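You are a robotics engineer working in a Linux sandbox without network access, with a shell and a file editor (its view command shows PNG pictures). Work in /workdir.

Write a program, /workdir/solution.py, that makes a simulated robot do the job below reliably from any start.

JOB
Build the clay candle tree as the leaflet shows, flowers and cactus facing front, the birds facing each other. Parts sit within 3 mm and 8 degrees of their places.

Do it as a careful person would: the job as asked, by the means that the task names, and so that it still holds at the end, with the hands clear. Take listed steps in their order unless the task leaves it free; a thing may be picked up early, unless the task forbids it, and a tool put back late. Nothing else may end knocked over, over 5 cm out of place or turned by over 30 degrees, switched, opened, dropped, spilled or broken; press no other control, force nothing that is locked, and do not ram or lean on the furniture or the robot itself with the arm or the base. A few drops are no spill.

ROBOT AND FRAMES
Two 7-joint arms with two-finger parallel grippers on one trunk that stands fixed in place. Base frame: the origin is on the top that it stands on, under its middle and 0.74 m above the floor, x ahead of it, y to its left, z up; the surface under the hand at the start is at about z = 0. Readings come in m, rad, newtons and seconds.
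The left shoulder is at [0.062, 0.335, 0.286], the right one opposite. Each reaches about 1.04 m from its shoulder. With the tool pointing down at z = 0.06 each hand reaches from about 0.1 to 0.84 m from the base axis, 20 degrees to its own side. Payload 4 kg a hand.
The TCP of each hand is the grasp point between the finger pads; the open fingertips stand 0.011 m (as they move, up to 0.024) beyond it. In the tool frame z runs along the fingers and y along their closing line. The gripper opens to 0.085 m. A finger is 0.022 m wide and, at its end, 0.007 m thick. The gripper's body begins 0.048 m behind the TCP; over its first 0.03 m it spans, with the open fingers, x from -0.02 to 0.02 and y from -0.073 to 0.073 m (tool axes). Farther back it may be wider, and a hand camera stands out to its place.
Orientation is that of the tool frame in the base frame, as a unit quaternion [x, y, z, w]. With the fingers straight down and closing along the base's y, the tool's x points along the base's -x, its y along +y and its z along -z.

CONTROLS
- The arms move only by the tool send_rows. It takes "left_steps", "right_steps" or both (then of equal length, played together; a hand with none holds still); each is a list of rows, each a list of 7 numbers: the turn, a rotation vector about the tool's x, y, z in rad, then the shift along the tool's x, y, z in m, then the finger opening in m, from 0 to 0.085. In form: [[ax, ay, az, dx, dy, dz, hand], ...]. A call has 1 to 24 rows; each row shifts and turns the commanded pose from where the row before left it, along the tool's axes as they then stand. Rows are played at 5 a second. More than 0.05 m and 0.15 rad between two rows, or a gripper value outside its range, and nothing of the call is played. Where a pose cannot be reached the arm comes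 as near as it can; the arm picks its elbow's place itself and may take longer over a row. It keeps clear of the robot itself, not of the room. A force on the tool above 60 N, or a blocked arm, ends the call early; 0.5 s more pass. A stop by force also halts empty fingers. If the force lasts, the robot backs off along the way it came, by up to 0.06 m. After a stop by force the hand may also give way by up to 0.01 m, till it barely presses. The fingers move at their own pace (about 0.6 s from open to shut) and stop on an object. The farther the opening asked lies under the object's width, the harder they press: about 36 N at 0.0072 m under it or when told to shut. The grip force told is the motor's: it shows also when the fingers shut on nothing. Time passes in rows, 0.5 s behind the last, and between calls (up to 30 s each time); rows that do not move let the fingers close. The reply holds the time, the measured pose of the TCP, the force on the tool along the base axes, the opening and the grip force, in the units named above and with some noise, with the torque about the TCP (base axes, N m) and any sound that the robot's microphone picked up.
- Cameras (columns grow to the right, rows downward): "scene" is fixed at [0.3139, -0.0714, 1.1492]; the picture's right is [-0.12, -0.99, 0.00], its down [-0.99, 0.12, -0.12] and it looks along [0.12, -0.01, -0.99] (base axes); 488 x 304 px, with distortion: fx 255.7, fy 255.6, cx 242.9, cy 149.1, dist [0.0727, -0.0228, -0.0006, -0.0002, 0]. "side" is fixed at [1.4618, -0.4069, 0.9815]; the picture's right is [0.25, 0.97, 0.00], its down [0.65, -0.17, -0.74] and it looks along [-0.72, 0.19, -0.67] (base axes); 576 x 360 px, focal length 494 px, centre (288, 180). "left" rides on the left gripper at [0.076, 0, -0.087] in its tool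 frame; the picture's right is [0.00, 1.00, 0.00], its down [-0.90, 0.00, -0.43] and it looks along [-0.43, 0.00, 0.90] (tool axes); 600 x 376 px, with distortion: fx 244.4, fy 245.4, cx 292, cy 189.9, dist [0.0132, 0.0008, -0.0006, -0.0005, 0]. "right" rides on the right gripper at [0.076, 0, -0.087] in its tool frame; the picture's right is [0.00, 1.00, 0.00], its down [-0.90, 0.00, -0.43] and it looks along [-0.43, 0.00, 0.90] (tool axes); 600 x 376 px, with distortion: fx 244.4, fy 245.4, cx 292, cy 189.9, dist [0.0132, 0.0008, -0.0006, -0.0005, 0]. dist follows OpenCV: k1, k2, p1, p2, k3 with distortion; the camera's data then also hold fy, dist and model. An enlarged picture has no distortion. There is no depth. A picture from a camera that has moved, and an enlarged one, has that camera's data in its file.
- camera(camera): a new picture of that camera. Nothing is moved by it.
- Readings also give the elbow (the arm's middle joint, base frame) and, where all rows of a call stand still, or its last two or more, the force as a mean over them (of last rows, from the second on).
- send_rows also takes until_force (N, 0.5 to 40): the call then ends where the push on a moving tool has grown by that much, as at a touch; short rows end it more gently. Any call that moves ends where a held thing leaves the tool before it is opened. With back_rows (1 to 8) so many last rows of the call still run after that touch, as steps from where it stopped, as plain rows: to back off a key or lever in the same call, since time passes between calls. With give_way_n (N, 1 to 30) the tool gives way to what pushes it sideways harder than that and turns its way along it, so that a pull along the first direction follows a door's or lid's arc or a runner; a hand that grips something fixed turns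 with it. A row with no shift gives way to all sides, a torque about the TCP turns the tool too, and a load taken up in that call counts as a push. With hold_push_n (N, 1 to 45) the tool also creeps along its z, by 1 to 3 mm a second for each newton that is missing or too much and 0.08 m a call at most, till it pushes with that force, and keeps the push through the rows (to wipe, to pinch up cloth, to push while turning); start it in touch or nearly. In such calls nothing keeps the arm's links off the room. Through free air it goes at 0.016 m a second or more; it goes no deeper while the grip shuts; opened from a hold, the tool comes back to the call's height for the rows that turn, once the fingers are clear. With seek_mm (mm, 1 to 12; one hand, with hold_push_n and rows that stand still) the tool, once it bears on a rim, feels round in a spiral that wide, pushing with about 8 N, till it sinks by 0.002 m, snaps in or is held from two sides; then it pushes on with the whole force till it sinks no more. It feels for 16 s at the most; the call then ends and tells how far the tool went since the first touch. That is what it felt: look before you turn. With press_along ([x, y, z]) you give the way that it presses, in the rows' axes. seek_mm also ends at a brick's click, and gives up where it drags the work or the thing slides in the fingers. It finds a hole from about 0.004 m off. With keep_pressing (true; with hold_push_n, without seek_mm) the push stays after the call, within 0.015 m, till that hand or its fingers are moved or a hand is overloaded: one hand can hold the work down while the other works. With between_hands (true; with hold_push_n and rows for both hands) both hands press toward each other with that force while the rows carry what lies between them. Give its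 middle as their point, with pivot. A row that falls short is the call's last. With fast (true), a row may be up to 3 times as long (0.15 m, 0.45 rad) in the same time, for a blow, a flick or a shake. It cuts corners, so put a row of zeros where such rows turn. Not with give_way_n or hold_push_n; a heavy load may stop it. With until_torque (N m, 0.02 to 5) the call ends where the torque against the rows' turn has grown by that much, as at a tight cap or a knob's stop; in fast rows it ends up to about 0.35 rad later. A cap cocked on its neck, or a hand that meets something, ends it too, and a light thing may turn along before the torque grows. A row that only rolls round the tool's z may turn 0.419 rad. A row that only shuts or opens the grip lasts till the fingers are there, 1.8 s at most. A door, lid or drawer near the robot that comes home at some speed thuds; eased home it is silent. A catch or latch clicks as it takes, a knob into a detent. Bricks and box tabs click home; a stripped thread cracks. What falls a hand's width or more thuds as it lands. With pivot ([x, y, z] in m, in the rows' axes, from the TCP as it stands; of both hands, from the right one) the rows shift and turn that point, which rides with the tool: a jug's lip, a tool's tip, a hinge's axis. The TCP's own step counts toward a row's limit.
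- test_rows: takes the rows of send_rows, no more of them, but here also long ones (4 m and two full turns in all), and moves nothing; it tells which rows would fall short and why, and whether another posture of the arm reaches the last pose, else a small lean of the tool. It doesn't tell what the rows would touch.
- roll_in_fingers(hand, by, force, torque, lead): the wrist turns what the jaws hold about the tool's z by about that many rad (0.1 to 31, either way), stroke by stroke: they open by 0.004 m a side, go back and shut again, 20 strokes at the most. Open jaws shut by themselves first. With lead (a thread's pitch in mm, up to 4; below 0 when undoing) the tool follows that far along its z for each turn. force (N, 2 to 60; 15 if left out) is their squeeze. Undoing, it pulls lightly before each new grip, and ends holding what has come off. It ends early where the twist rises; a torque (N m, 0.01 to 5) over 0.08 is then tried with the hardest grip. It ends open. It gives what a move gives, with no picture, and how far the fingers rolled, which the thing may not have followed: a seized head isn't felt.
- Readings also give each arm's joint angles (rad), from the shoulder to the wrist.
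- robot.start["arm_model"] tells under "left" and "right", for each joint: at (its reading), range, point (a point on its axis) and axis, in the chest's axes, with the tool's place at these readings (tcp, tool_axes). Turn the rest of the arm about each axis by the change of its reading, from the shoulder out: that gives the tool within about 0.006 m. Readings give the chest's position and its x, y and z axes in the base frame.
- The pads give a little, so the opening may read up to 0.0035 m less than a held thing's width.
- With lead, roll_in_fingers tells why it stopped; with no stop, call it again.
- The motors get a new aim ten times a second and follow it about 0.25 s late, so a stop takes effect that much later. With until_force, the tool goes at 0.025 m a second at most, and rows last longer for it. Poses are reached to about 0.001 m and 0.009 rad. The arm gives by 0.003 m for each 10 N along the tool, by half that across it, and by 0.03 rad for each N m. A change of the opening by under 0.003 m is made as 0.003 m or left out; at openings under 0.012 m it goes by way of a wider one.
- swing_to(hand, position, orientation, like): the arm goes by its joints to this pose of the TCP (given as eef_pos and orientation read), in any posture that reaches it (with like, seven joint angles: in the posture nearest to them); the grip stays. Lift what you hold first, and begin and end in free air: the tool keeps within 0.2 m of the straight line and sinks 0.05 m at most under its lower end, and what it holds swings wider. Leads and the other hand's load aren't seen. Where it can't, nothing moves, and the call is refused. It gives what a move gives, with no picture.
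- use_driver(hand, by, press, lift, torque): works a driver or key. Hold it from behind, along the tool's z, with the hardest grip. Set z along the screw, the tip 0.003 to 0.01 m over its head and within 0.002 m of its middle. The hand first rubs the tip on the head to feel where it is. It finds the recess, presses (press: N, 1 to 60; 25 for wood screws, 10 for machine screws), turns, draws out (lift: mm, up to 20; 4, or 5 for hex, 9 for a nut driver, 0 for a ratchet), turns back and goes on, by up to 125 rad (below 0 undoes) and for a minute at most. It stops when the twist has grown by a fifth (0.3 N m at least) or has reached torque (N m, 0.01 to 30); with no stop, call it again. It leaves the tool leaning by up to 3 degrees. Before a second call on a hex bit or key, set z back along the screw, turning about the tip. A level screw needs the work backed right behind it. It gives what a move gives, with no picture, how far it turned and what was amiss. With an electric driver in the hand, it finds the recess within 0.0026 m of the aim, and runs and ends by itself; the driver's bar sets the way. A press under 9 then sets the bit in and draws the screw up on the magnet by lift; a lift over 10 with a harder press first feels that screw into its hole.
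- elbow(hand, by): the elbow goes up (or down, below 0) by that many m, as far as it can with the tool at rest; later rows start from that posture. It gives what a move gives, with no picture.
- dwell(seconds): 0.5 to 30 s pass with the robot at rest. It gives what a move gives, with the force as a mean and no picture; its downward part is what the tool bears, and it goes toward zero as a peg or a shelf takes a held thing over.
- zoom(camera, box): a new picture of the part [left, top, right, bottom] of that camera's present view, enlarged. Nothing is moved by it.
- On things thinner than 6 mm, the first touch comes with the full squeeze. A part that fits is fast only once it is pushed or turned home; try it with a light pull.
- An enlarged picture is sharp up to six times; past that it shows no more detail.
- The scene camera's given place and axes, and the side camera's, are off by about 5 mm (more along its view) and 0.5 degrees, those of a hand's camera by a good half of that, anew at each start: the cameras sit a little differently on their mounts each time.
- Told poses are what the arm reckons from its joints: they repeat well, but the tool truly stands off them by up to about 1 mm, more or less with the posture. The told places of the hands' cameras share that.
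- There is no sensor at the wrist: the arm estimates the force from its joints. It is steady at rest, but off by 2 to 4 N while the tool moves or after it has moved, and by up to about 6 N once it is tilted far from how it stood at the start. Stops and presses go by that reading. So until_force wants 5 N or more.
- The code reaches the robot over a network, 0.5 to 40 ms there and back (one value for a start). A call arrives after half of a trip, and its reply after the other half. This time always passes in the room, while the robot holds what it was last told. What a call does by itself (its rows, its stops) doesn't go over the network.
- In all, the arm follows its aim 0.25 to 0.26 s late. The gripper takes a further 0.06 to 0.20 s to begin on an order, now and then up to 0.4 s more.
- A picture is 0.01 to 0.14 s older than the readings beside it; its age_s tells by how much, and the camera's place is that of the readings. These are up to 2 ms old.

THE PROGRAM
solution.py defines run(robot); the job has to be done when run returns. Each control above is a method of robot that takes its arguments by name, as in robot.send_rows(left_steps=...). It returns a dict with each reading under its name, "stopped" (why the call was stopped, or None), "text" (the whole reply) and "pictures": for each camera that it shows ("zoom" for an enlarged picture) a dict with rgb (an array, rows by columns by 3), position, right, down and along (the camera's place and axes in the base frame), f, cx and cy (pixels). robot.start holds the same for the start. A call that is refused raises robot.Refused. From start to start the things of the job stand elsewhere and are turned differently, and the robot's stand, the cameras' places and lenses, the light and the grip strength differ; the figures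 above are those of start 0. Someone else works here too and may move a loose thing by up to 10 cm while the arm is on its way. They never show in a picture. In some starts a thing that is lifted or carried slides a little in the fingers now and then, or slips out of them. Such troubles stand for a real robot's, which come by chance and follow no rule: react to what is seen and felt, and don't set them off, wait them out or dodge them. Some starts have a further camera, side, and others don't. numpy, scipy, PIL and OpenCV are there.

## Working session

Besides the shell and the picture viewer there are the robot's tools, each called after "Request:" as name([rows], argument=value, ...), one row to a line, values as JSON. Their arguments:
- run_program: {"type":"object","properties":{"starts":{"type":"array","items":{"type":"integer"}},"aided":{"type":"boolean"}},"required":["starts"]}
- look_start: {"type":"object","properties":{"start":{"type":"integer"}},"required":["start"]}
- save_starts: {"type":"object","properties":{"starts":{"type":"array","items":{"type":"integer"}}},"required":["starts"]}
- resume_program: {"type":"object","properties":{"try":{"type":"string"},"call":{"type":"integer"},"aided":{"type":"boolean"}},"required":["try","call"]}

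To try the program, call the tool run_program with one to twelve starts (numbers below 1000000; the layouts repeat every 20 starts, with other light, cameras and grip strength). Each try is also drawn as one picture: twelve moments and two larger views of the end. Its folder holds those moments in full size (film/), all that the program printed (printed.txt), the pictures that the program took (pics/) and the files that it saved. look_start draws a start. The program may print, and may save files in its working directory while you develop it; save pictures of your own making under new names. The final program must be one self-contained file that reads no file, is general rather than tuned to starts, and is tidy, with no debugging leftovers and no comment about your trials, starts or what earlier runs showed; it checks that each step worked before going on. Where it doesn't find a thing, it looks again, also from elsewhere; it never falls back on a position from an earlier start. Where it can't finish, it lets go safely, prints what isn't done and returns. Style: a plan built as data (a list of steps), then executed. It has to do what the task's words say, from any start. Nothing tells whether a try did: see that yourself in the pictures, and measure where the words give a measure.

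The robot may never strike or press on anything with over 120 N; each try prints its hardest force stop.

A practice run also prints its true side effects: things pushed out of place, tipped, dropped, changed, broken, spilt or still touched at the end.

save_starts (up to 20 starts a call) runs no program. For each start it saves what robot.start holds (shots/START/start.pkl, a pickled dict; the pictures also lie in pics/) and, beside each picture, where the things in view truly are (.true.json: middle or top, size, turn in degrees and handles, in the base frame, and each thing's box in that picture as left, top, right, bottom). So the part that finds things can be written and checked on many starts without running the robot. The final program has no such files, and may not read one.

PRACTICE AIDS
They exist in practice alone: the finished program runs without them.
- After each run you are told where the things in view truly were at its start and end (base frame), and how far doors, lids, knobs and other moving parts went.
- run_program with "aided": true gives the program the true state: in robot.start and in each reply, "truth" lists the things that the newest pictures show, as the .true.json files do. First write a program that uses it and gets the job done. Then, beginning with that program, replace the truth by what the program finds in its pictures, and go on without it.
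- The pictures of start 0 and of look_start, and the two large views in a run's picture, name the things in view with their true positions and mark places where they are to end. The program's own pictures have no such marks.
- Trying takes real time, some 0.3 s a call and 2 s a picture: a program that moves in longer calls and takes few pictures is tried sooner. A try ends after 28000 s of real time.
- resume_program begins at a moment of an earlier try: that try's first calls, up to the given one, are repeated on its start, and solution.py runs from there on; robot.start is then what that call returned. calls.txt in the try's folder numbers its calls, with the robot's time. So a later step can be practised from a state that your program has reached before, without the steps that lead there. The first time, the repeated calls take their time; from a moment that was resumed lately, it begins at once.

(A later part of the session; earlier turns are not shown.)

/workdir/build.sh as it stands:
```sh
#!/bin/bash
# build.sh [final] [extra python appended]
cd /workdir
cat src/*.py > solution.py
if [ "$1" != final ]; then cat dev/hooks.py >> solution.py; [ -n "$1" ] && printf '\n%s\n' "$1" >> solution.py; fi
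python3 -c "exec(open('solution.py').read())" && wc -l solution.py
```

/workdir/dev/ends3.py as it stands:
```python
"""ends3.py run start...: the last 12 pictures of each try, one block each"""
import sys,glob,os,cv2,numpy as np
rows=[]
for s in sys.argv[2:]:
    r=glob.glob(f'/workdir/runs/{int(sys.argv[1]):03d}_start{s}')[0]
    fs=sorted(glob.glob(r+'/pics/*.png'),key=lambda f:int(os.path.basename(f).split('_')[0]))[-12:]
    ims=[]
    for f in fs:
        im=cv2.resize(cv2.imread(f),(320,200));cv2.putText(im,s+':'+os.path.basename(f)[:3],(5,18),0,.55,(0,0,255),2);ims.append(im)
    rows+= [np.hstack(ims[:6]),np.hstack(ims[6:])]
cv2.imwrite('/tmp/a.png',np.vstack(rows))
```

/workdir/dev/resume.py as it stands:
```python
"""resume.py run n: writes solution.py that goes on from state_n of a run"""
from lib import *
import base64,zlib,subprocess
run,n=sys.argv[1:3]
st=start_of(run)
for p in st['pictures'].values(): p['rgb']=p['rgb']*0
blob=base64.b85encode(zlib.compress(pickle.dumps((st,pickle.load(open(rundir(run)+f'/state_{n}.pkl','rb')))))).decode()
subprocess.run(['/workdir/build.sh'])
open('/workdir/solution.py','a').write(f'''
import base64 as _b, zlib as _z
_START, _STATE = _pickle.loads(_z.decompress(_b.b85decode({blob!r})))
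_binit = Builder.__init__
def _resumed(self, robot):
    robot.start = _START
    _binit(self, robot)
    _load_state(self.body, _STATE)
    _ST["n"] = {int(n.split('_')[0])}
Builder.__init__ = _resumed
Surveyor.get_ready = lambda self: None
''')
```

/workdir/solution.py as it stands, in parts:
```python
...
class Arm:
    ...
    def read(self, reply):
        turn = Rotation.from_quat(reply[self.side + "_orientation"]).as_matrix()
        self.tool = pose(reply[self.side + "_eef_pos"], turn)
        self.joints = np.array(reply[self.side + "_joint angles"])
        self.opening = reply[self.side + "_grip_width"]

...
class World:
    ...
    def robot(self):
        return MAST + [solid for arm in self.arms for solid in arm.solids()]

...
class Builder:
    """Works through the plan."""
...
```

```bash
cd /workdir && sed 's/^try: G\[._run.\]/G["_wrap"](G["Builder"],"add",before=lambda s,step: step.name==sys.argv[3] and pickle.dump(G["_dump_state"](s.body),open(f"{R}\/state_{sys.argv[4]}.pkl","wb")))\n&/' dev/replay.py > dev/replay2.py && cd dev && time ../py replay2.py /workdir/runs/031_start129/solution.py 31.129 "right cup" 389 | tail -3
```

```text
the candle tree is built
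31.129 493 ['state_389.pkl']
real	3m21.754s
user	3m18.604s
sys	0m4.002s
```

```bash
cd /workdir/dev && ../py resume.py 31.129 389 && cat >> ../solution.py <<'E'
def _resumed2(self, robot):
    now = robot.start
    _resumed(self, robot)
    for a in self.arms:
        a.read(now); a.aim = a.tool; a.trail = [a.joints]; a.asked = min(a.opening, 0.085); a.porch = a.clear_height = None
Builder.__init__ = _resumed2
E
```

```text
2633 solution.py
```

Request:
resume_program(try="030_start129", call=393)

```text
start 129: the program ran to its end; ended at 864 s after 161 calls; force stops 0; side effects: none; picture: runs/032_start129/film.png
truly, at the start (base frame, m): clay tree foot middle [0.396, -0.221, 0.103], turned 51.0 degrees; long bough middle [0.455, -0.091, 0.028], turned 134.0 degrees; tall bead middle [0.312, -0.421, 0.021], turned -28.0 degrees; short bough middle [0.731, -0.4, 0.025], turned 137.0 degrees; short bead middle [0.546, -0.095, 0.011], turned -18.0 degrees; clay cactus middle [0.281, -0.054, 0.029], turned 14.0 degrees; clay pineapple middle [0.199, 0.147, 0.027], turned -5.0 degrees; clay pineapple middle [0.071, -0.111, 0.027], turned 135.0 degrees; yellow clay flower middle [0.53, -0.329, 0.025], turned -167.0 degrees; yellow clay flower middle [0.159, -0.109, 0.025], turned 130.0 degrees; pink clay flower middle [0.529, -0.42, 0.025], turned 149.0 degrees; pink clay flower middle [0.22, 0.013, 0.025], turned -176.0 degrees; clay bird middle [0.627, -0.408, 0.023], turned 161.0 degrees; clay bird middle [0.126, 0.018, 0.023], turned 120.0 degrees; candle cup middle [0.659, -0.259, 0.018], turned 177.0 degrees; candle cup middle [0.265, -0.158, 0.018], turned 22.0 degrees
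truly, at the end (base frame, m): clay tree foot middle [0.396, -0.221, 0.103], turned 51.0 degrees; long bough middle [0.396, -0.221, 0.104], turned 51.0 degrees; tall bead middle [0.397, -0.221, 0.123], turned 52.0 degrees; short bough middle [0.397, -0.22, 0.169], turned -129.0 degrees; short bead middle [0.396, -0.22, 0.181], turned -39.0 degrees; clay cactus middle [0.443, -0.259, 0.052], turned 53.0 degrees; clay pineapple middle [0.457, -0.214, 0.05], turned -75.0 degrees; clay pineapple middle [0.403, -0.281, 0.05], turned 96.0 degrees; yellow clay flower middle [0.432, -0.178, 0.122], turned -130.0 degrees; yellow clay flower middle [0.361, -0.264, 0.122], turned -131.0 degrees; pink clay flower middle [0.332, -0.3, 0.128], turned -129.0 degrees; pink clay flower middle [0.461, -0.142, 0.128], turned -129.0 degrees; clay bird middle [0.35, -0.279, 0.203], turned 51.0 degrees; clay bird middle [0.443, -0.162, 0.203], turned -130.0 degrees; candle cup middle [0.492, -0.103, 0.138], turned -162.0 degrees; candle cup middle [0.396, -0.221, 0.21], turned 60.0 degrees
```

```bash
cd /workdir && grep -v '^\s*$' runs/032_start129/printed.txt; grep -E "SETBACK|EVENT|NOTE|END|STEP|notice|fit cup|PLACED" runs/032_start129/log.txt | cut -c1-170 | head -60; ./py dev/ends3.py 32 129
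```

```text
setback: the cup is not where it was
setback: the cup is not where it was
the candle tree is built
 389    0.0 STEP right cup cpu 0
 392  608.1   notice -cup[725,-526]0.60 +cup[802,-468]0.60
 392  608.1 NOTE miss cup[725,-526]0.60
 392  608.1 SETBACK the cup is not where it was
 392  608.1 STEP right cup cpu 2
 396  611.6   fit cup 1 agree 0.34 moved [-0.8,-1.7,-0.1][-0.,0.,0.] at [801.5,-469.7,-0.1] yaw -0.0 lean 0.0
 396  611.6 NOTE miss cup[802,-468]0.60
 396  611.6 SETBACK the cup is not where it was
 398  614.3   notice +cup[791,-480]0.60L
 398  614.3 STEP right cup cpu 5
 402  630.2   fit cup 1 agree 0.37 moved [2.4,-0.4,1.2][-1.2,-5.9,-3.] at [794.,-479.1,28.2] yaw -38.4 lean 118.2
 402  630.2   fit cup 1 agree 0.31 moved [0.2,0.4,-0.][0.,-0.,0.] at [804.8,-465.4,-0.] yaw -0.0 lean 0.0
 402  630.2   fit cup 1 agree 0.85 moved [-1.4,-0.3,0.1][-0.8,6.5,-3.6] at [818.8,-455.,8.1] yaw 127.6 lean 60.8
 402  630.2   fit cup 1 agree 0.45 moved [-2.6,-0.4,1.2][0.,7.2,3.6] at [819.3,-454.8,28.2] yaw 126.9 lean 117.0
 402  630.2   fit cup 1 agree 0.38 moved [-0.1,-0.3,-0.1][0.1,-0.,-5.5] at [805.,-465.6,36.1] yaw -84.5 lean 179.9
 406  636.8   fit cup 1 agree 0.84 moved [0.6,-0.1,0.5][-0.3,-0.,0.1] at [818.8,-455.7,8.3] yaw -50.7 lean 60.5
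 406  636.8   fit cup 1 agree 0.28 moved [0.9,-0.5,-0.1][0.,-0.,0.] at [805.9,-465.2,-0.1] yaw -0.0 lean 0.0
 406  636.8   fit cup 1 agree 0.82 moved [-1.3,-0.3,-0.][-0.4,6.5,-3.5] at [818.8,-455.7,8.] yaw 127.6 lean 60.4
 406  636.8   fit cup 1 agree 0.51 moved [-2.5,0.5,-0.7][3.3,6.4,2.9] at [820.3,-454.4,28.2] yaw 128.0 lean 113.7
 406  636.8   fit cup 1 agree 0.36 moved [0.,-0.3,-0.1][-0.4,0.3,-4.2] at [805.5,-465.9,36.1] yaw -85.8 lean 179.6
 410  643.4   fit cup 1 agree 0.87 moved [-0.,1.3,-0.3][-0.4,0.2,1.7] at [819.5,-455.1,9.3] yaw -49.8 lean 60.1
 411  644.9 NOTE put_down cup 1
 421  659.6   fit cup 1 agree 0.97 moved [0.4,0.8,0.1][0.,-0.,0.] at [441.,-396.5,0.1] yaw -64.5 lean 0.0
 421  659.6   fit cup 1 agree 0.96 moved [-0.2,0.3,0.1][-0.,-0.,0.] at [441.,-396.5,0.1] yaw 0.0 lean 0.0
 421  659.6   fit cup 1 agree 0.35 moved [2.4,0.1,0.9][0.6,-6.7,3.8] at [423.4,-386.2,8.2] yaw -127.3 lean 59.4
 421  659.6   fit cup 1 agree 0.49 moved [-2.2,-0.6,0.7][-1.5,8.7,4.4] at [447.9,-381.6,28.7] yaw 147.8 lean 118.4
 421  659.6   fit cup 1 agree 0.32 moved [-0.3,-1.4,-0.4][-2.5,0.9,-5.2] at [434.5,-398.9,36.4] yaw -84.8 lean 177.3
 421  659.6 STEP right cup cpu 18
 425  666.5   fit cup 1 agree 0.94 moved [-0.2,-0.6,0.2][-0.,-0.,0.] at [440.4,-396.6,0.3] yaw -64.5 lean 0.0
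 425  666.5   fit cup 1 agree 0.94 moved [-0.,-0.3,0.2][-0.,0.,0.] at [440.3,-396.6,0.2] yaw -0.0 lean 0.0
 425  666.5   fit cup 1 agree 0.46 moved [-3.5,1.2,2.3][4.7,8.5,-5.1] at [422.7,-400.5,7.9] yaw -77.4 lean 55.3
 425  666.5   fit cup 1 agree 0.64 moved [2.5,-0.8,1.2][-5.4,-7.,-4.3] at [456.5,-394.6,28.6] yaw 98.2 lean 122.5
 425  666.5   fit cup 1 agree 0.82 moved [-0.2,0.,-0.3][-0.2,-0.1,-1.1] at [436.2,-397.5,36.3] yaw -88.9 lean 179.8
 429  673.0   fit cup 1 agree 0.81 moved [-0.,0.6,-0.][0.,0.,0.] at [440.8,-396.3,0.2] yaw -64.5 lean 0.0
 446  690.4   fit cup 1 agree 0.94 moved [0.1,-0.3,0.7][-0.2,-0.1,-0.] at [299.2,-337.1,120.3] yaw -56.3 lean 0.1
 446  690.4 PLACED right cup true - base -
 446  690.4 STEP top candle cpu 27
 459  714.9   fit cup 1 agree 0.95 moved [-0.4,-0.4,-0.2][-0.1,-0.1,0.] at [397.2,-220.7,191.9] yaw 35.8 lean 0.1
 462  717.3   fit cup 2 agree 0.94 moved [-0.2,-0.3,-0.6][0.1,0.1,-0.] at [397.2,-220.5,191.5] yaw 35.8 lean 0.1
 468  725.2 PLACED top candle true - base -
 468  725.2 STEP left candle cpu 37
 479  742.6   fit cup 1 agree 0.94 moved [0.1,-0.6,-0.2][0.,-0.2,-0.] at [494.6,-103.7,119.7] yaw 20.5 lean 0.1
 482  745.1   fit cup 2 agree 0.89 moved [-0.4,-0.2,-0.4][-0.2,-0.2,0.] at [494.8,-104.3,119.1] yaw 20.2 lean 0.1
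 489  753.1 PLACED left candle true - base -
 489  753.1 STEP right candle cpu 43
 503  785.5   fit cup 1 agree 0.96 moved [-0.5,-0.5,-0.][0.3,-0.,-0.] at [298.5,-337.3,120.1] yaw -56.6 lean 0.3
 506  787.8   fit cup 2 agree 0.88 moved [-0.3,-0.6,0.][0.,-0.3,0.] at [298.7,-337.7,118.4] yaw -56.6 lean 0.6
 513  795.6 PLACED right candle true - base -
 513  795.6 NOTE review 19
 515  803.0   fit cup 1 agree 0.90 moved [-0.,0.3,0.3][-0.1,-0.1,-0.] at [397.6,-220.1,192.3] yaw 36.1 lean 0.1
 515  803.0   fit cup 1 agree 0.67 moved [-0.3,0.5,-0.][-1.6,-0.5,0.] at [496.8,-105.7,121.4] yaw 19.7 lean 0.8
 515  803.0   fit cup 1 agree 0.94 moved [0.4,0.3,0.2][0.2,-0.4,0.] at [299.2,-336.4,118.7] yaw -57.3 lean 0.7
 517  808.2   fit cup 1 agree 0.75 moved [0.3,-0.1,0.4][0.9,1.2,0.] at [496.1,-104.6,120.8] yaw 20.5 lean 1.4
 517  808.2   fit cup 1 agree 0.91 moved [-0.5,-0.3,-0.2][0.7,-0.4,-0.] at [300.,-337.4,119.5] yaw -56.5 lean 1.0
 521  817.8   fit cup 1 agree 0.96 moved [0.1,0.,0.][-0.1,0.2,0.] at [494.,-106.3,119.6] yaw 20.2 lean 0.5
 521  817.8   fit cup 1 agree 0.96 moved [0.1,-0.3,0.4][1.4,1.1,-0.] at [297.,-338.5,121.5] yaw -56.9 lean 1.5
 527  824.8   fit cup 1 agree 0.93 moved [-0.8,0.,0.1][0.2,-0.,0.] at [494.1,-103.2,120.1] yaw 20.4 lean 0.4
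 528  824.8   fit cup 1 agree 0.90 moved [0.4,-0.4,0.1][0.7,0.,0.] at [299.,-336.,120.2] yaw -56.7 lean 0.6
 528  824.8 NOTE adjust left cup
 534  834.4   fit cup 1 agree 0.91 moved [0.7,-1.,0.][-0.,-0.,-0.] at [495.2,-103.8,120.2] yaw 20.4 lean 0.4
```

View /tmp/a.png

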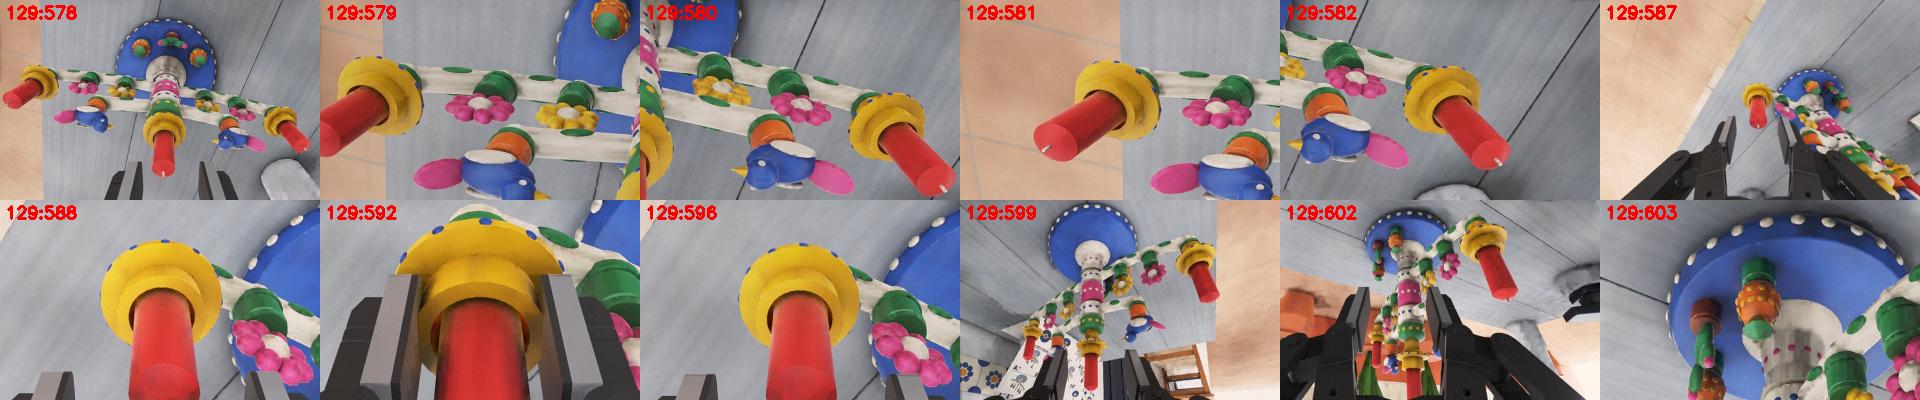

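```bash
cd /workdir && sed -i '1i\\' src/30_view.py && ./build.sh final && ./py dev/lint.py && cp solution.py dev/final_v3.txt && diff dev/final_v2.txt dev/final_v3.txt
```

```text
2403 solution.py
undefined []
unused ['run']
unread attrs []
unknown attrs ['astype']
long 0 lines 2403
434a435
> 
1815c1816
< CHANCE_FIT, GOOD_FIT, LEAST_LIKENESS = 0.3, 0.45, 0.25
---
> CHANCE_FIT, GOOD_FIT, PLAIN_FIT, LEAST_LIKENESS = 0.3, 0.45, 0.6, 0.25
1970c1971
<         """Measures a part from close by, before it is taken."""
---
>         """Measures a part from close by, before it is taken. If it fits poorly, it may have fallen."""
1979c1980
<             if fit.agreement > GOOD_FIT:
---
>             if fit.agreement > (GOOD_FIT if self.world.upset else PLAIN_FIT):
1985a1987
>             self.world.upset = True
2140a2143
>         self.world.upset = True
```

Request:
run_program(starts=[136,137,138,139,140,141,142,143,144,145,146,147])

```text
start 136: the program ran to its end; ended at 727 s after 478 calls; force stops 0; side effects: none; picture: runs/033_start136/film.png
truly, at the start (base frame, m): clay tree foot middle [0.374, -0.201, 0.103], turned -128.0 degrees; long bough middle [0.469, -0.036, 0.028], turned 136.0 degrees; tall bead middle [0.496, -0.458, 0.021], turned 166.0 degrees; short bough middle [0.671, -0.263, 0.025], turned 142.0 degrees; short bead middle [0.518, -0.004, 0.011], turned -52.0 degrees; clay cactus middle [0.143, 0.104, 0.029], turned 113.0 degrees; clay pineapple middle [0.116, 0.215, 0.027], turned 57.0 degrees; clay pineapple middle [0.424, -0.076, 0.027], turned 22.0 degrees; yellow clay flower middle [0.449, -0.326, 0.025], turned 134.0 degrees; yellow clay flower middle [0.216, 0.023, 0.025], turned 63.0 degrees; pink clay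 flower middle [0.51, -0.246, 0.025], turned 145.0 degrees; pink clay flower middle [0.313, 0.019, 0.025], turned 111.0 degrees; clay bird middle [0.539, -0.392, 0.023], turned 25.0 degrees; clay bird middle [0.153, -0.034, 0.023], turned 109.0 degrees; candle cup middle [0.387, -0.403, 0.018], turned -6.0 degrees; candle cup middle [0.233, -0.082, 0.018], turned 179.0 degrees
truly, at the end (base frame, m): clay tree foot middle [0.374, -0.201, 0.103], turned -128.0 degrees; long bough middle [0.374, -0.202, 0.104], turned 52.0 degrees; tall bead middle [0.374, -0.202, 0.123], turned -128.0 degrees; short bough middle [0.374, -0.201, 0.169], turned -128.0 degrees; short bead middle [0.374, -0.201, 0.181], turned -38.0 degrees; clay cactus middle [0.326, -0.164, 0.052], turned -131.0 degrees; clay pineapple middle [0.314, -0.209, 0.05], turned -71.0 degrees; clay pineapple middle [0.367, -0.141, 0.05], turned 14.0 degrees; yellow clay flower middle [0.409, -0.158, 0.122], turned -128.0 degrees; yellow clay flower middle [0.339, -0.246, 0.122], turned 49.0 degrees; pink clay flower middle [0.437, -0.122, 0.128], turned -129.0 degrees; pink clay flower middle [0.311, -0.282, 0.128], turned 52.0 degrees; clay bird middle [0.327, -0.26, 0.203], turned 52.0 degrees; clay bird middle [0.42, -0.143, 0.203], turned -129.0 degrees; candle cup middle [0.28, -0.321, 0.138], turned -14.0 degrees; candle cup middle [0.374, -0.201, 0.21], turned -130.0 degrees
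the candle tree is built

start 137: the program ran to its end; ended at 782 s after 522 calls; force stops 0; side effects: none; picture: runs/033_start137/film.png
truly, at the start (base frame, m): clay tree foot middle [0.32, -0.22, 0.103], turned 135.0 degrees; long bough middle [0.476, -0.062, 0.028], turned -65.0 degrees; tall bead middle [0.668, -0.425, 0.021], turned -83.0 degrees; short bough middle [0.707, -0.301, 0.025], turned -31.0 degrees; short bead middle [0.296, -0.065, 0.011], turned 27.0 degrees; clay cactus middle [0.288, 0.078, 0.029], turned -47.0 degrees; clay pineapple middle [-0.027, 0.12, 0.027], turned -44.0 degrees; clay pineapple middle [0.179, 0.294, 0.027], turned -40.0 degrees; yellow clay flower middle [0.539, -0.278, 0.025], turned 88.0 degrees; yellow clay flower middle [0.12, -0.042, 0.025], turned 158.0 degrees; pink clay flower middle [0.471, -0.251, 0.025], turned 115.0 degrees; pink clay flower middle [0.225, 0.046, 0.025], turned 135.0 degrees; clay bird middle [0.633, -0.353, 0.023], turned 126.0 degrees; clay bird middle [0.137, 0.125, 0.023], turned 14.0 degrees; candle cup middle [0.428, -0.289, 0.018], turned -138.0 degrees; candle cup middle [0.174, -0.161, 0.018], turned -94.0 degrees
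truly, at the end (base frame, m): clay tree foot middle [0.32, -0.22, 0.103], turned 135.0 degrees; long bough middle [0.32, -0.22, 0.104], turned -45.0 degrees; tall bead middle [0.32, -0.22, 0.123], turned -46.0 degrees; short bough middle [0.32, -0.22, 0.169], turned -45.0 degrees; short bead middle [0.32, -0.22, 0.181], turned -45.0 degrees; clay cactus middle [0.363, -0.177, 0.052], turned -48.0 degrees; clay pineapple middle [0.381, -0.22, 0.05], turned -89.0 degrees; clay pineapple middle [0.321, -0.159, 0.05], turned -9.0 degrees; yellow clay flower middle [0.36, -0.26, 0.122], turned 135.0 degrees; yellow clay flower middle [0.28, -0.181, 0.122], turned 134.0 degrees; pink clay flower middle [0.393, -0.292, 0.128], turned 135.0 degrees; pink clay flower middle [0.248, -0.149, 0.128], turned 135.0 degrees; clay bird middle [0.373, -0.274, 0.203], turned 135.0 degrees; clay bird middle [0.267, -0.167, 0.203], turned -45.0 degrees; candle cup middle [0.321, -0.22, 0.21], turned -124.0 degrees; candle cup middle [0.213, -0.113, 0.138], turned -170.0 degrees
setback: the cup is not where it was
setback: the cup is not where it was
the candle tree is built

start 138: the program ran to its end; ended at 839 s after 528 calls; force stops 0; side effects: none; picture: runs/033_start138/film.png
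truly, at the start (base frame, m): clay tree foot middle [0.246, -0.258, 0.103], turned -83.0 degrees; long bough middle [0.43, -0.255, 0.028], turned 90.0 degrees; tall bead middle [0.242, -0.397, 0.021], turned -50.0 degrees; short bough middle [0.281, -0.77, 0.025], turned 86.0 degrees; short bead middle [0.352, -0.419, 0.011], turned 135.0 degrees; clay cactus middle [0.379, -0.016, 0.029], turned 98.0 degrees; clay pineapple middle [0.415, 0.097, 0.027], turned -100.0 degrees; clay pineapple middle [0.245, 0.038, 0.027], turned 85.0 degrees; yellow clay flower middle [0.315, -0.487, 0.025], turned 97.0 degrees; yellow clay flower middle [0.149, 0.032, 0.025], turned 81.0 degrees; pink clay flower middle [0.164, -0.385, 0.025], turned 86.0 degrees; pink clay flower middle [0.301, -0.083, 0.025], turned 107.0 degrees; clay bird middle [0.332, -0.54, 0.023], turned 9.0 degrees; clay bird middle [0.329, 0.079, 0.023], turned 63.0 degrees; candle cup middle [0.147, -0.454, 0.018], turned -158.0 degrees; candle cup middle [0.165, -0.063, 0.018], turned -141.0 degrees
truly, at the end (base frame, m): clay tree foot middle [0.246, -0.258, 0.103], turned -83.0 degrees; long bough middle [0.246, -0.258, 0.104], turned 97.0 degrees; tall bead middle [0.246, -0.258, 0.123], turned -83.0 degrees; short bough middle [0.246, -0.258, 0.169], turned 96.0 degrees; short bead middle [0.246, -0.258, 0.181], turned -174.0 degrees; clay cactus middle [0.185, -0.265, 0.052], turned -85.0 degrees; clay pineapple middle [0.208, -0.306, 0.05], turned -78.0 degrees; clay pineapple middle [0.198, -0.221, 0.05], turned 123.0 degrees; yellow clay flower middle [0.252, -0.314, 0.122], turned 95.0 degrees; yellow clay flower middle [0.239, -0.203, 0.122], turned 94.0 degrees; pink clay flower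 middle [0.258, -0.359, 0.128], turned 95.0 degrees; pink clay flower middle [0.234, -0.158, 0.128], turned 97.0 degrees; clay bird middle [0.253, -0.333, 0.203], turned 97.0 degrees; clay bird middle [0.238, -0.184, 0.203], turned -84.0 degrees; candle cup middle [0.263, -0.409, 0.138], turned 179.0 degrees; candle cup middle [0.246, -0.258, 0.21], turned -134.0 degrees
the candle tree is built

start 139: the program ran to its end; ended at 891 s after 542 calls; force stops 0; side effects: none; picture: runs/033_start139/film.png
truly, at the start (base frame, m): clay tree foot middle [0.222, -0.132, 0.103], turned -129.0 degrees; long bough middle [0.441, 0.049, 0.028], turned 136.0 degrees; tall bead middle [0.368, -0.25, 0.021], turned 8.0 degrees; short bough middle [0.641, -0.197, 0.025], turned 177.0 degrees; short bead middle [0.34, 0.005, 0.011], turned -8.0 degrees; clay cactus middle [0.256, 0.163, 0.029], turned 131.0 degrees; clay pineapple middle [0.128, 0.241, 0.027], turned -23.0 degrees; clay pineapple middle [0.061, 0.088, 0.027], turned 35.0 degrees; yellow clay flower middle [0.521, -0.11, 0.025], turned 171.0 degrees; yellow clay flower middle [0.086, -0.058, 0.025], turned -167.0 degrees; pink clay flower middle [0.41, -0.127, 0.025], turned 125.0 degrees; pink clay flower middle [0.29, 0.193, 0.025], turned 117.0 degrees; clay bird middle [0.52, -0.28, 0.023], turned 130.0 degrees; clay bird middle [0.111, 0.19, 0.023], turned -55.0 degrees; candle cup middle [0.601, -0.338, 0.018], turned -135.0 degrees; candle cup middle [0.149, 0.024, 0.018], turned -167.0 degrees
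truly, at the end (base frame, m): clay tree foot middle [0.222, -0.132, 0.103], turned -129.0 degrees; long bough middle [0.222, -0.133, 0.104], turned 51.0 degrees; tall bead middle [0.222, -0.132, 0.123], turned -39.0 degrees; short bough middle [0.222, -0.132, 0.169], turned -130.0 degrees; short bead middle [0.222, -0.132, 0.181], turned -39.0 degrees; clay cactus middle [0.175, -0.093, 0.052], turned -130.0 degrees; clay pineapple middle [0.162, -0.138, 0.05], turned 103.0 degrees; clay pineapple middle [0.216, -0.071, 0.05], turned 42.0 degrees; yellow clay flower middle [0.187, -0.176, 0.122], turned -132.0 degrees; yellow clay flower middle [0.258, -0.09, 0.122], turned -128.0 degrees; pink clay flower middle [0.158, -0.212, 0.128], turned 51.0 degrees; pink clay flower middle [0.287, -0.054, 0.128], turned 51.0 degrees; clay bird middle [0.27, -0.074, 0.203], turned -130.0 degrees; clay bird middle [0.174, -0.19, 0.203], turned 51.0 degrees; candle cup middle [0.318, -0.015, 0.138], turned -84.0 degrees; candle cup middle [0.222, -0.132, 0.21], turned 168.0 degrees
the candle tree is built

start 140: the program ran to its end; ended at 812 s after 518 calls; force stops 0; side effects: none; picture: runs/033_start140/film.png
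truly, at the start (base frame, m): clay tree foot middle [0.457, -0.233, 0.103], turned -11.0 degrees; long bough middle [0.514, -0.045, 0.028], turned 138.0 degrees; tall bead middle [0.282, -0.127, 0.021], turned -33.0 degrees; short bough middle [0.725, -0.265, 0.025], turned -6.0 degrees; short bead middle [0.201, 0.195, 0.011], turned 56.0 degrees; clay cactus middle [0.273, 0.12, 0.029], turned -148.0 degrees; clay pineapple middle [0.337, 0.039, 0.027], turned 133.0 degrees; clay pineapple middle [0.164, 0.296, 0.027], turned 115.0 degrees; yellow clay flower middle [0.637, -0.336, 0.025], turned 141.0 degrees; yellow clay flower middle [0.245, -0.061, 0.025], turned -73.0 degrees; pink clay flower middle [0.553, -0.349, 0.025], turned 130.0 degrees; pink clay flower middle [0.385, -0.019, 0.025], turned 121.0 degrees; clay bird middle [0.688, -0.374, 0.023], turned 147.0 degrees; clay bird middle [0.181, 0.049, 0.023], turned 90.0 degrees; candle cup middle [0.596, -0.436, 0.018], turned -108.0 degrees; candle cup middle [0.336, -0.068, 0.018], turned 116.0 degrees
truly, at the end (base frame, m): clay tree foot middle [0.457, -0.233, 0.103], turned -11.0 degrees; long bough middle [0.456, -0.233, 0.104], turned 169.0 degrees; tall bead middle [0.456, -0.233, 0.123], turned -11.0 degrees; short bough middle [0.456, -0.233, 0.169], turned -11.0 degrees; short bead middle [0.456, -0.233, 0.181], turned -10.0 degrees; clay cactus middle [0.445, -0.293, 0.052], turned 171.0 degrees; clay pineapple middle [0.407, -0.268, 0.05], turned 77.0 degrees; clay pineapple middle [0.491, -0.283, 0.05], turned 119.0 degrees; yellow clay flower middle [0.511, -0.243, 0.122], turned 168.0 degrees; yellow clay flower middle [0.401, -0.223, 0.122], turned 168.0 degrees; pink clay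 flower middle [0.556, -0.252, 0.128], turned 169.0 degrees; pink clay flower middle [0.356, -0.214, 0.128], turned 170.0 degrees; clay bird middle [0.53, -0.246, 0.203], turned 170.0 degrees; clay bird middle [0.382, -0.218, 0.203], turned -11.0 degrees; candle cup middle [0.307, -0.205, 0.138], turned -59.0 degrees; candle cup middle [0.457, -0.233, 0.21], turned 60.0 degrees
setback: the pineapple is not where it was
the candle tree is built

start 141: the program ran to its end; ended at 713 s after 487 calls; force stops 0; side effects: none; picture: runs/033_start141/film.png
truly, at the start (base frame, m): clay tree foot middle [0.355, -0.216, 0.103], turned 118.0 degrees; long bough middle [0.476, -0.009, 0.028], turned 139.0 degrees; tall bead middle [0.468, -0.426, 0.021], turned 76.0 degrees; short bough middle [0.662, -0.224, 0.025], turned 126.0 degrees; short bead middle [0.146, -0.166, 0.011], turned 161.0 degrees; clay cactus middle [0.314, 0.124, 0.029], turned 81.0 degrees; clay pineapple middle [0.292, 0.028, 0.027], turned -127.0 degrees; clay pineapple middle [0.212, 0.229, 0.027], turned 153.0 degrees; yellow clay flower middle [0.578, -0.295, 0.025], turned 141.0 degrees; yellow clay flower middle [0.16, -0.008, 0.025], turned -73.0 degrees; pink clay flower middle [0.508, -0.301, 0.025], turned 165.0 degrees; pink clay flower middle [0.24, -0.058, 0.025], turned 163.0 degrees; clay bird middle [0.631, -0.334, 0.023], turned 142.0 degrees; clay bird middle [0.135, 0.061, 0.023], turned 107.0 degrees; candle cup middle [0.43, -0.077, 0.018], turned 42.0 degrees; candle cup middle [0.311, -0.029, 0.018], turned 54.0 degrees
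truly, at the end (base frame, m): clay tree foot middle [0.355, -0.216, 0.103], turned 118.0 degrees; long bough middle [0.355, -0.216, 0.104], turned 118.0 degrees; tall bead middle [0.355, -0.216, 0.123], turned 118.0 degrees; short bough middle [0.355, -0.216, 0.169], turned 117.0 degrees; short bead middle [0.355, -0.216, 0.181], turned -153.0 degrees; clay cactus middle [0.409, -0.187, 0.052], turned 120.0 degrees; clay pineapple middle [0.414, -0.234, 0.05], turned -175.0 degrees; clay pineapple middle [0.373, -0.157, 0.05], turned 152.0 degrees; yellow clay flower middle [0.381, -0.266, 0.122], turned 117.0 degrees; yellow clay flower middle [0.329, -0.166, 0.122], turned -63.0 degrees; pink clay flower middle [0.403, -0.306, 0.128], turned 117.0 degrees; pink clay flower middle [0.308, -0.126, 0.128], turned 117.0 degrees; clay bird middle [0.389, -0.283, 0.203], turned 118.0 degrees; clay bird middle [0.321, -0.15, 0.203], turned -63.0 degrees; candle cup middle [0.355, -0.216, 0.21], turned 24.0 degrees; candle cup middle [0.284, -0.082, 0.138], turned 21.0 degrees
the candle tree is built

start 142: the program ran to its end; ended at 976 s after 491 calls; force stops 0; side effects: none; picture: runs/033_start142/film.png
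truly, at the start (base frame, m): clay tree foot middle [0.299, -0.157, 0.103], turned -83.0 degrees; long bough middle [0.459, -0.088, 0.028], turned 138.0 degrees; tall bead middle [0.498, -0.242, 0.021], turned -145.0 degrees; short bough middle [0.749, -0.297, 0.025], turned 177.0 degrees; short bead middle [0.151, 0.277, 0.011], turned -14.0 degrees; clay cactus middle [0.328, 0.07, 0.029], turned 107.0 degrees; clay pineapple middle [0.115, 0.046, 0.027], turned -18.0 degrees; clay pineapple middle [0.023, 0.1, 0.027], turned -146.0 degrees; yellow clay flower middle [0.587, -0.238, 0.025], turned 135.0 degrees; yellow clay flower middle [0.08, -0.035, 0.025], turned 166.0 degrees; pink clay flower middle [0.416, -0.268, 0.025], turned 166.0 degrees; pink clay flower middle [0.287, 0.045, 0.025], turned 142.0 degrees; clay bird middle [0.591, -0.324, 0.023], turned 118.0 degrees; clay bird middle [0.196, 0.142, 0.023], turned 129.0 degrees; candle cup middle [0.386, -0.356, 0.018], turned -63.0 degrees; candle cup middle [0.113, -0.235, 0.018], turned -180.0 degrees
truly, at the end (base frame, m): clay tree foot middle [0.299, -0.157, 0.103], turned -83.0 degrees; long bough middle [0.3, -0.156, 0.104], turned 97.0 degrees; tall bead middle [0.299, -0.157, 0.123], turned -175.0 degrees; short bough middle [0.586, -0.091, 0.008], turned -121.0 degrees; short bead middle [0.151, 0.277, 0.011], turned -14.0 degrees; clay cactus middle [0.239, -0.165, 0.052], turned 97.0 degrees; clay pineapple middle [0.251, -0.119, 0.05], turned 18.0 degrees; clay pineapple middle [0.261, -0.205, 0.05], turned 157.0 degrees; yellow clay flower middle [0.293, -0.101, 0.122], turned -82.0 degrees; yellow clay flower middle [0.306, -0.212, 0.122], turned -80.0 degrees; pink clay flower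 middle [0.312, -0.258, 0.128], turned 98.0 degrees; pink clay flower middle [0.287, -0.055, 0.128], turned 97.0 degrees; clay bird middle [0.591, -0.324, 0.023], turned 118.0 degrees; clay bird middle [0.196, 0.142, 0.023], turned 129.0 degrees; candle cup middle [0.386, -0.356, 0.018], turned -63.0 degrees; candle cup middle [0.113, -0.235, 0.018], turned -180.0 degrees
setback: the tall bead is not where it was
setback: the part slipped out
solution.py:392: RuntimeWarning: invalid value encountered in sqrt
  return np.sqrt(57.5 ** 2 - (opening / 2 - 5.7) ** 2) - 33
setback: the short bough is not where it was
setback: the short bough is not where it was
setback: no short bough is to be seen
setback: no short bough is to be seen
setback: no short bough is to be seen
setback: no short bough is to be seen
setback: the short bough is not where it was
setback: the short bough is not where it was
setback: no short bough is to be seen
setback: no short bough is to be seen
not done: short bough, short bead, left bird, right bird, top cup, left cup, right cup, top candle, left candle, right candle

start 143: the program ran to its end; ended at 745 s after 509 calls; force stops 0; side effects: none; picture: runs/033_start143/film.png
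truly, at the start (base frame, m): clay tree foot middle [0.299, -0.182, 0.103], turned 133.0 degrees; long bough middle [0.46, -0.034, 0.028], turned 143.0 degrees; tall bead middle [0.425, -0.249, 0.021], turned -118.0 degrees; short bough middle [0.691, -0.216, 0.025], turned 146.0 degrees; short bead middle [0.225, 0.241, 0.011], turned 114.0 degrees; clay cactus middle [0.226, 0.156, 0.029], turned 121.0 degrees; clay pineapple middle [0.164, 0.215, 0.027], turned -162.0 degrees; clay pineapple middle [0.407, -0.114, 0.027], turned -56.0 degrees; yellow clay flower middle [0.627, -0.256, 0.025], turned -110.0 degrees; yellow clay flower middle [0.093, -0.026, 0.025], turned 138.0 degrees; pink clay flower middle [0.432, -0.383, 0.025], turned 164.0 degrees; pink clay flower middle [0.13, 0.028, 0.025], turned 135.0 degrees; clay bird middle [0.651, -0.349, 0.023], turned 143.0 degrees; clay bird middle [0.159, 0.092, 0.023], turned 136.0 degrees; candle cup middle [0.723, -0.438, 0.018], turned -25.0 degrees; candle cup middle [0.163, -0.056, 0.018], turned 50.0 degrees
truly, at the end (base frame, m): clay tree foot middle [0.299, -0.182, 0.103], turned 133.0 degrees; long bough middle [0.299, -0.182, 0.104], turned 132.0 degrees; tall bead middle [0.298, -0.182, 0.123], turned -137.0 degrees; short bough middle [0.298, -0.182, 0.169], turned 133.0 degrees; short bead middle [0.299, -0.182, 0.181], turned 43.0 degrees; clay cactus middle [0.344, -0.141, 0.052], turned 132.0 degrees; clay pineapple middle [0.301, -0.121, 0.05], turned -136.0 degrees; clay pineapple middle [0.359, -0.184, 0.05], turned -72.0 degrees; yellow clay flower middle [0.261, -0.141, 0.122], turned -47.0 degrees; yellow clay flower middle [0.336, -0.223, 0.122], turned 133.0 degrees; pink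 clay flower middle [0.367, -0.257, 0.128], turned 133.0 degrees; pink clay flower middle [0.23, -0.107, 0.128], turned 130.0 degrees; clay bird middle [0.349, -0.237, 0.203], turned 132.0 degrees; clay bird middle [0.248, -0.127, 0.203], turned -47.0 degrees; candle cup middle [0.196, -0.07, 0.138], turned 46.0 degrees; candle cup middle [0.299, -0.182, 0.21], turned 33.0 degrees
the candle tree is built

start 144: the program ran to its end; ended at 735 s after 502 calls; force stops 0; side effects: none; picture: runs/033_start144/film.png
truly, at the start (base frame, m): clay tree foot middle [0.336, -0.274, 0.103], turned 137.0 degrees; long bough middle [0.48, -0.108, 0.028], turned 131.0 degrees; tall bead middle [0.442, -0.197, 0.021], turned 163.0 degrees; short bough middle [0.694, -0.326, 0.025], turned 110.0 degrees; short bead middle [0.211, 0.116, 0.011], turned 112.0 degrees; clay cactus middle [0.287, 0.079, 0.029], turned -101.0 degrees; clay pineapple middle [0.347, 0.096, 0.027], turned -108.0 degrees; clay pineapple middle [0.014, 0.17, 0.027], turned -79.0 degrees; yellow clay flower middle [0.518, -0.299, 0.025], turned 143.0 degrees; yellow clay flower middle [0.152, -0.198, 0.025], turned 137.0 degrees; pink clay flower middle [0.521, -0.387, 0.025], turned 79.0 degrees; pink clay flower middle [0.181, -0.081, 0.025], turned 141.0 degrees; clay bird middle [0.649, -0.424, 0.023], turned 115.0 degrees; clay bird middle [0.172, 0.034, 0.023], turned 120.0 degrees; candle cup middle [0.619, -0.672, 0.018], turned -70.0 degrees; candle cup middle [0.317, -0.09, 0.018], turned 142.0 degrees
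truly, at the end (base frame, m): clay tree foot middle [0.335, -0.274, 0.103], turned 137.0 degrees; long bough middle [0.335, -0.274, 0.104], turned 137.0 degrees; tall bead middle [0.335, -0.275, 0.123], turned -133.0 degrees; short bough middle [0.335, -0.274, 0.169], turned 137.0 degrees; short bead middle [0.335, -0.274, 0.181], turned 49.0 degrees; clay cactus middle [0.377, -0.229, 0.052], turned 136.0 degrees; clay pineapple middle [0.396, -0.272, 0.05], turned -155.0 degrees; clay pineapple middle [0.333, -0.214, 0.05], turned -60.0 degrees; yellow clay flower middle [0.376, -0.312, 0.122], turned 137.0 degrees; yellow clay flower middle [0.294, -0.237, 0.122], turned 135.0 degrees; pink clay flower middle [0.41, -0.343, 0.128], turned 138.0 degrees; pink clay flower middle [0.26, -0.206, 0.128], turned 137.0 degrees; clay bird middle [0.39, -0.325, 0.203], turned 137.0 degrees; clay bird middle [0.28, -0.224, 0.203], turned -42.0 degrees; candle cup middle [0.223, -0.172, 0.138], turned 8.0 degrees; candle cup middle [0.335, -0.274, 0.21], turned 129.0 degrees
the candle tree is built

start 145: the program ran to its end; ended at 887 s after 535 calls; force stops 0; side effects: none; picture: runs/033_start145/film.png
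truly, at the start (base frame, m): clay tree foot middle [0.185, -0.13, 0.103], turned 173.0 degrees; long bough middle [0.407, 0.073, 0.028], turned -31.0 degrees; tall bead middle [0.409, -0.279, 0.021], turned -69.0 degrees; short bough middle [0.674, -0.231, 0.025], turned -44.0 degrees; short bead middle [0.097, -0.002, 0.011], turned 124.0 degrees; clay cactus middle [0.226, 0.212, 0.029], turned 135.0 degrees; clay pineapple middle [-0.016, 0.25, 0.027], turned 113.0 degrees; clay pineapple middle [0.223, 0.301, 0.027], turned -110.0 degrees; yellow clay flower middle [0.499, -0.187, 0.025], turned 135.0 degrees; yellow clay flower middle [0.11, 0.088, 0.025], turned 135.0 degrees; pink clay flower middle [0.442, -0.244, 0.025], turned 135.0 degrees; pink clay flower middle [0.166, 0.145, 0.025], turned 135.0 degrees; clay bird middle [0.55, -0.26, 0.023], turned 1.0 degrees; clay bird middle [0.114, 0.197, 0.023], turned 135.0 degrees; candle cup middle [0.678, -0.347, 0.018], turned -80.0 degrees; candle cup middle [0.267, 0.253, 0.018], turned -94.0 degrees
truly, at the end (base frame, m): clay tree foot middle [0.185, -0.13, 0.103], turned 173.0 degrees; long bough middle [0.185, -0.13, 0.104], turned -7.0 degrees; tall bead middle [0.185, -0.13, 0.123], turned -97.0 degrees; short bough middle [0.185, -0.13, 0.169], turned -6.0 degrees; short bead middle [0.185, -0.13, 0.181], turned 173.0 degrees; clay cactus middle [0.192, -0.07, 0.052], turned 172.0 degrees; clay pineapple middle [0.147, -0.082, 0.05], turned -29.0 degrees; clay pineapple middle [0.233, -0.093, 0.05], turned -102.0 degrees; yellow clay flower middle [0.24, -0.137, 0.122], turned 174.0 degrees; yellow clay flower middle [0.13, -0.124, 0.122], turned 171.0 degrees; pink clay flower middle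 [0.286, -0.143, 0.128], turned 174.0 degrees; pink clay flower middle [0.084, -0.119, 0.128], turned 173.0 degrees; clay bird middle [0.259, -0.139, 0.203], turned 174.0 degrees; clay bird middle [0.11, -0.122, 0.203], turned -7.0 degrees; candle cup middle [0.335, -0.148, 0.138], turned -28.0 degrees; candle cup middle [0.034, -0.112, 0.138], turned -57.0 degrees
setback: the short bead is not where it was
the candle tree is built

start 146: the program ran to its end; ended at 773 s after 493 calls; force stops 0; side effects: none; picture: runs/033_start146/film.png
truly, at the start (base frame, m): clay tree foot middle [0.3, -0.102, 0.103], turned 39.0 degrees; long bough middle [0.49, 0.018, 0.028], turned 131.0 degrees; tall bead middle [0.393, -0.267, 0.021], turned -64.0 degrees; short bough middle [0.727, -0.302, 0.025], turned 131.0 degrees; short bead middle [0.054, 0.216, 0.011], turned 179.0 degrees; clay cactus middle [0.131, 0.114, 0.029], turned 168.0 degrees; clay pineapple middle [0.222, 0.272, 0.027], turned 18.0 degrees; clay pineapple middle [0.121, 0.269, 0.027], turned 152.0 degrees; yellow clay flower middle [0.622, -0.24, 0.025], turned 139.0 degrees; yellow clay flower middle [0.095, -0.07, 0.025], turned 47.0 degrees; pink clay flower middle [0.583, -0.195, 0.025], turned 123.0 degrees; pink clay flower middle [0.19, -0.005, 0.025], turned 118.0 degrees; clay bird middle [0.551, -0.4, 0.023], turned 157.0 degrees; clay bird middle [0.088, 0.053, 0.023], turned 170.0 degrees; candle cup middle [0.457, -0.193, 0.018], turned -29.0 degrees; candle cup middle [0.236, 0.186, 0.018], turned 160.0 degrees
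truly, at the end (base frame, m): clay tree foot middle [0.3, -0.102, 0.103], turned 39.0 degrees; long bough middle [0.3, -0.102, 0.104], turned 39.0 degrees; tall bead middle [0.3, -0.102, 0.123], turned -49.0 degrees; short bough middle [0.3, -0.102, 0.169], turned -140.0 degrees; short bead middle [0.3, -0.102, 0.181], turned 129.0 degrees; clay cactus middle [0.339, -0.149, 0.052], turned -140.0 degrees; clay pineapple middle [0.294, -0.162, 0.05], turned 27.0 degrees; clay pineapple middle [0.361, -0.108, 0.05], turned -158.0 degrees; yellow clay flower middle [0.344, -0.067, 0.122], turned -140.0 degrees; yellow clay flower middle [0.257, -0.137, 0.122], turned -143.0 degrees; pink clay flower middle [0.379, -0.038, 0.128], turned -141.0 degrees; pink clay flower middle [0.222, -0.167, 0.128], turned 40.0 degrees; clay bird middle [0.357, -0.054, 0.203], turned -140.0 degrees; clay bird middle [0.243, -0.15, 0.203], turned 39.0 degrees; candle cup middle [0.3, -0.102, 0.21], turned -5.0 degrees; candle cup middle [0.182, -0.198, 0.138], turned -175.0 degrees
the candle tree is built

start 147: the program ran to its end; ended at 781 s after 490 calls; force stops 0; side effects: none; picture: runs/033_start147/film.png
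truly, at the start (base frame, m): clay tree foot middle [0.343, -0.217, 0.103], turned -41.0 degrees; long bough middle [0.475, -0.062, 0.028], turned 143.0 degrees; tall bead middle [0.199, -0.129, 0.021], turned -144.0 degrees; short bough middle [0.664, -0.251, 0.025], turned 132.0 degrees; short bead middle [0.134, -0.029, 0.011], turned 50.0 degrees; clay cactus middle [0.26, 0.116, 0.029], turned 110.0 degrees; clay pineapple middle [0.057, 0.067, 0.027], turned 60.0 degrees; clay pineapple middle [0.311, 0.072, 0.027], turned 117.0 degrees; yellow clay flower middle [0.538, -0.229, 0.025], turned 160.0 degrees; yellow clay flower middle [0.215, 0.017, 0.025], turned 117.0 degrees; pink clay flower middle [0.555, -0.323, 0.025], turned 102.0 degrees; pink clay flower middle [0.203, -0.042, 0.025], turned 123.0 degrees; clay bird middle [0.545, -0.414, 0.023], turned 155.0 degrees; clay bird middle [0.18, 0.127, 0.023], turned 69.0 degrees; candle cup middle [0.455, -0.351, 0.018], turned -70.0 degrees; candle cup middle [0.275, -0.087, 0.018], turned 67.0 degrees
truly, at the end (base frame, m): clay tree foot middle [0.343, -0.217, 0.103], turned -41.0 degrees; long bough middle [0.343, -0.218, 0.104], turned 139.0 degrees; tall bead middle [0.343, -0.217, 0.123], turned 138.0 degrees; short bough middle [0.343, -0.217, 0.169], turned 139.0 degrees; short bead middle [0.342, -0.217, 0.181], turned 140.0 degrees; clay cactus middle [0.303, -0.263, 0.052], turned -40.0 degrees; clay pineapple middle [0.348, -0.278, 0.05], turned -7.0 degrees; clay pineapple middle [0.282, -0.221, 0.05], turned 167.0 degrees; yellow clay flower middle [0.385, -0.254, 0.122], turned 139.0 degrees; yellow clay flower middle [0.3, -0.181, 0.122], turned 139.0 degrees; pink clay flower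 middle [0.419, -0.284, 0.128], turned 139.0 degrees; pink clay flower middle [0.266, -0.151, 0.128], turned 138.0 degrees; clay bird middle [0.399, -0.266, 0.203], turned 138.0 degrees; clay bird middle [0.286, -0.168, 0.203], turned -41.0 degrees; candle cup middle [0.227, -0.119, 0.138], turned -21.0 degrees; candle cup middle [0.343, -0.217, 0.21], turned 10.0 degrees
the candle tree is built
```

```bash
cd /workdir && awk '{printf "%s:%s:%s ",$1,int($2),substr($NF,1,4)}' runs/033_start142/calls.txt | tr ' ' '\n' | sed -n 265,380p | tr '\n' ' '; ./py - <<'E'
import cv2,glob,numpy as np
fs=sorted(glob.glob('/workdir/runs/033_start142/film/*.png'))[-4:]
ims=[cv2.imread(f) for f in fs]
for i,f in zip(ims,fs): cv2.putText(i,f.split('/')[-1],(5,20),0,.6,(0,0,255),2)
cv2.imwrite('/tmp/a.png',np.vstack([np.hstack(ims[i:i+2]) for i in range(0,4,2)]))
E
```

```text
265:448:swin 266:449:send 267:449:came 268:453:swin 269:455:swin 270:455:came 271:455:zoom 272:456:send 273:459:send 274:460:send 275:460:zoom 276:462:send 277:465:swin 278:466:swin 279:466:zoom 280:466:zoom 281:468:send 282:468:zoom 283:468:zoom 284:469:send 285:473:send 286:478:send 287:478:zoom 288:479:send 289:481:send 290:481:zoom 291:489:swin 292:495:swin 293:498:swin 294:506:swin 295:507:send 296:507:came 297:507:zoom 298:508:send 299:511:send 300:513:send 301:513:zoom 302:514:send 303:517:swin 304:521:swin 305:521:came 306:522:zoom 307:528:swin 308:529:send 309:529:came 310:529:zoom 311:532:swin 312:535:swin 313:535:came 314:538:swin 315:541:swin 316:541:came 317:542:zoom 318:547:swin 319:547:came 320:547:zoom 321:555:swin 322:555:came 323:560:swin 324:560:came 325:560:zoom 326:569:swin 327:569:came 328:571:swin 329:571:came 330:574:swin 331:577:swin 332:577:came 333:581:swin 334:583:swin 335:583:came 336:588:swin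 337:588:came 338:588:zoom 339:594:swin 340:594:came 341:598:swin 342:601:swin 343:601:came 344:606:swin 345:606:came 346:606:zoom 347:610:swin 348:616:swin 349:621:swin 350:621:came 351:622:zoom 352:628:swin 353:628:came 354:631:swin 355:640:swin 356:640:came 357:643:swin 358:646:swin 359:646:came 360:649:swin 361:654:swin 362:654:came 363:657:swin 364:657:came 365:661:swin 366:662:swin 367:665:swin 368:665:came 369:666:zoom 370:666:zoom 371:672:swin 372:676:swin 373:679:swin 374:683:swin 375:683:came 376:690:swin 377:690:came 378:698:swin 379:698:came 380:699:zoom 
```

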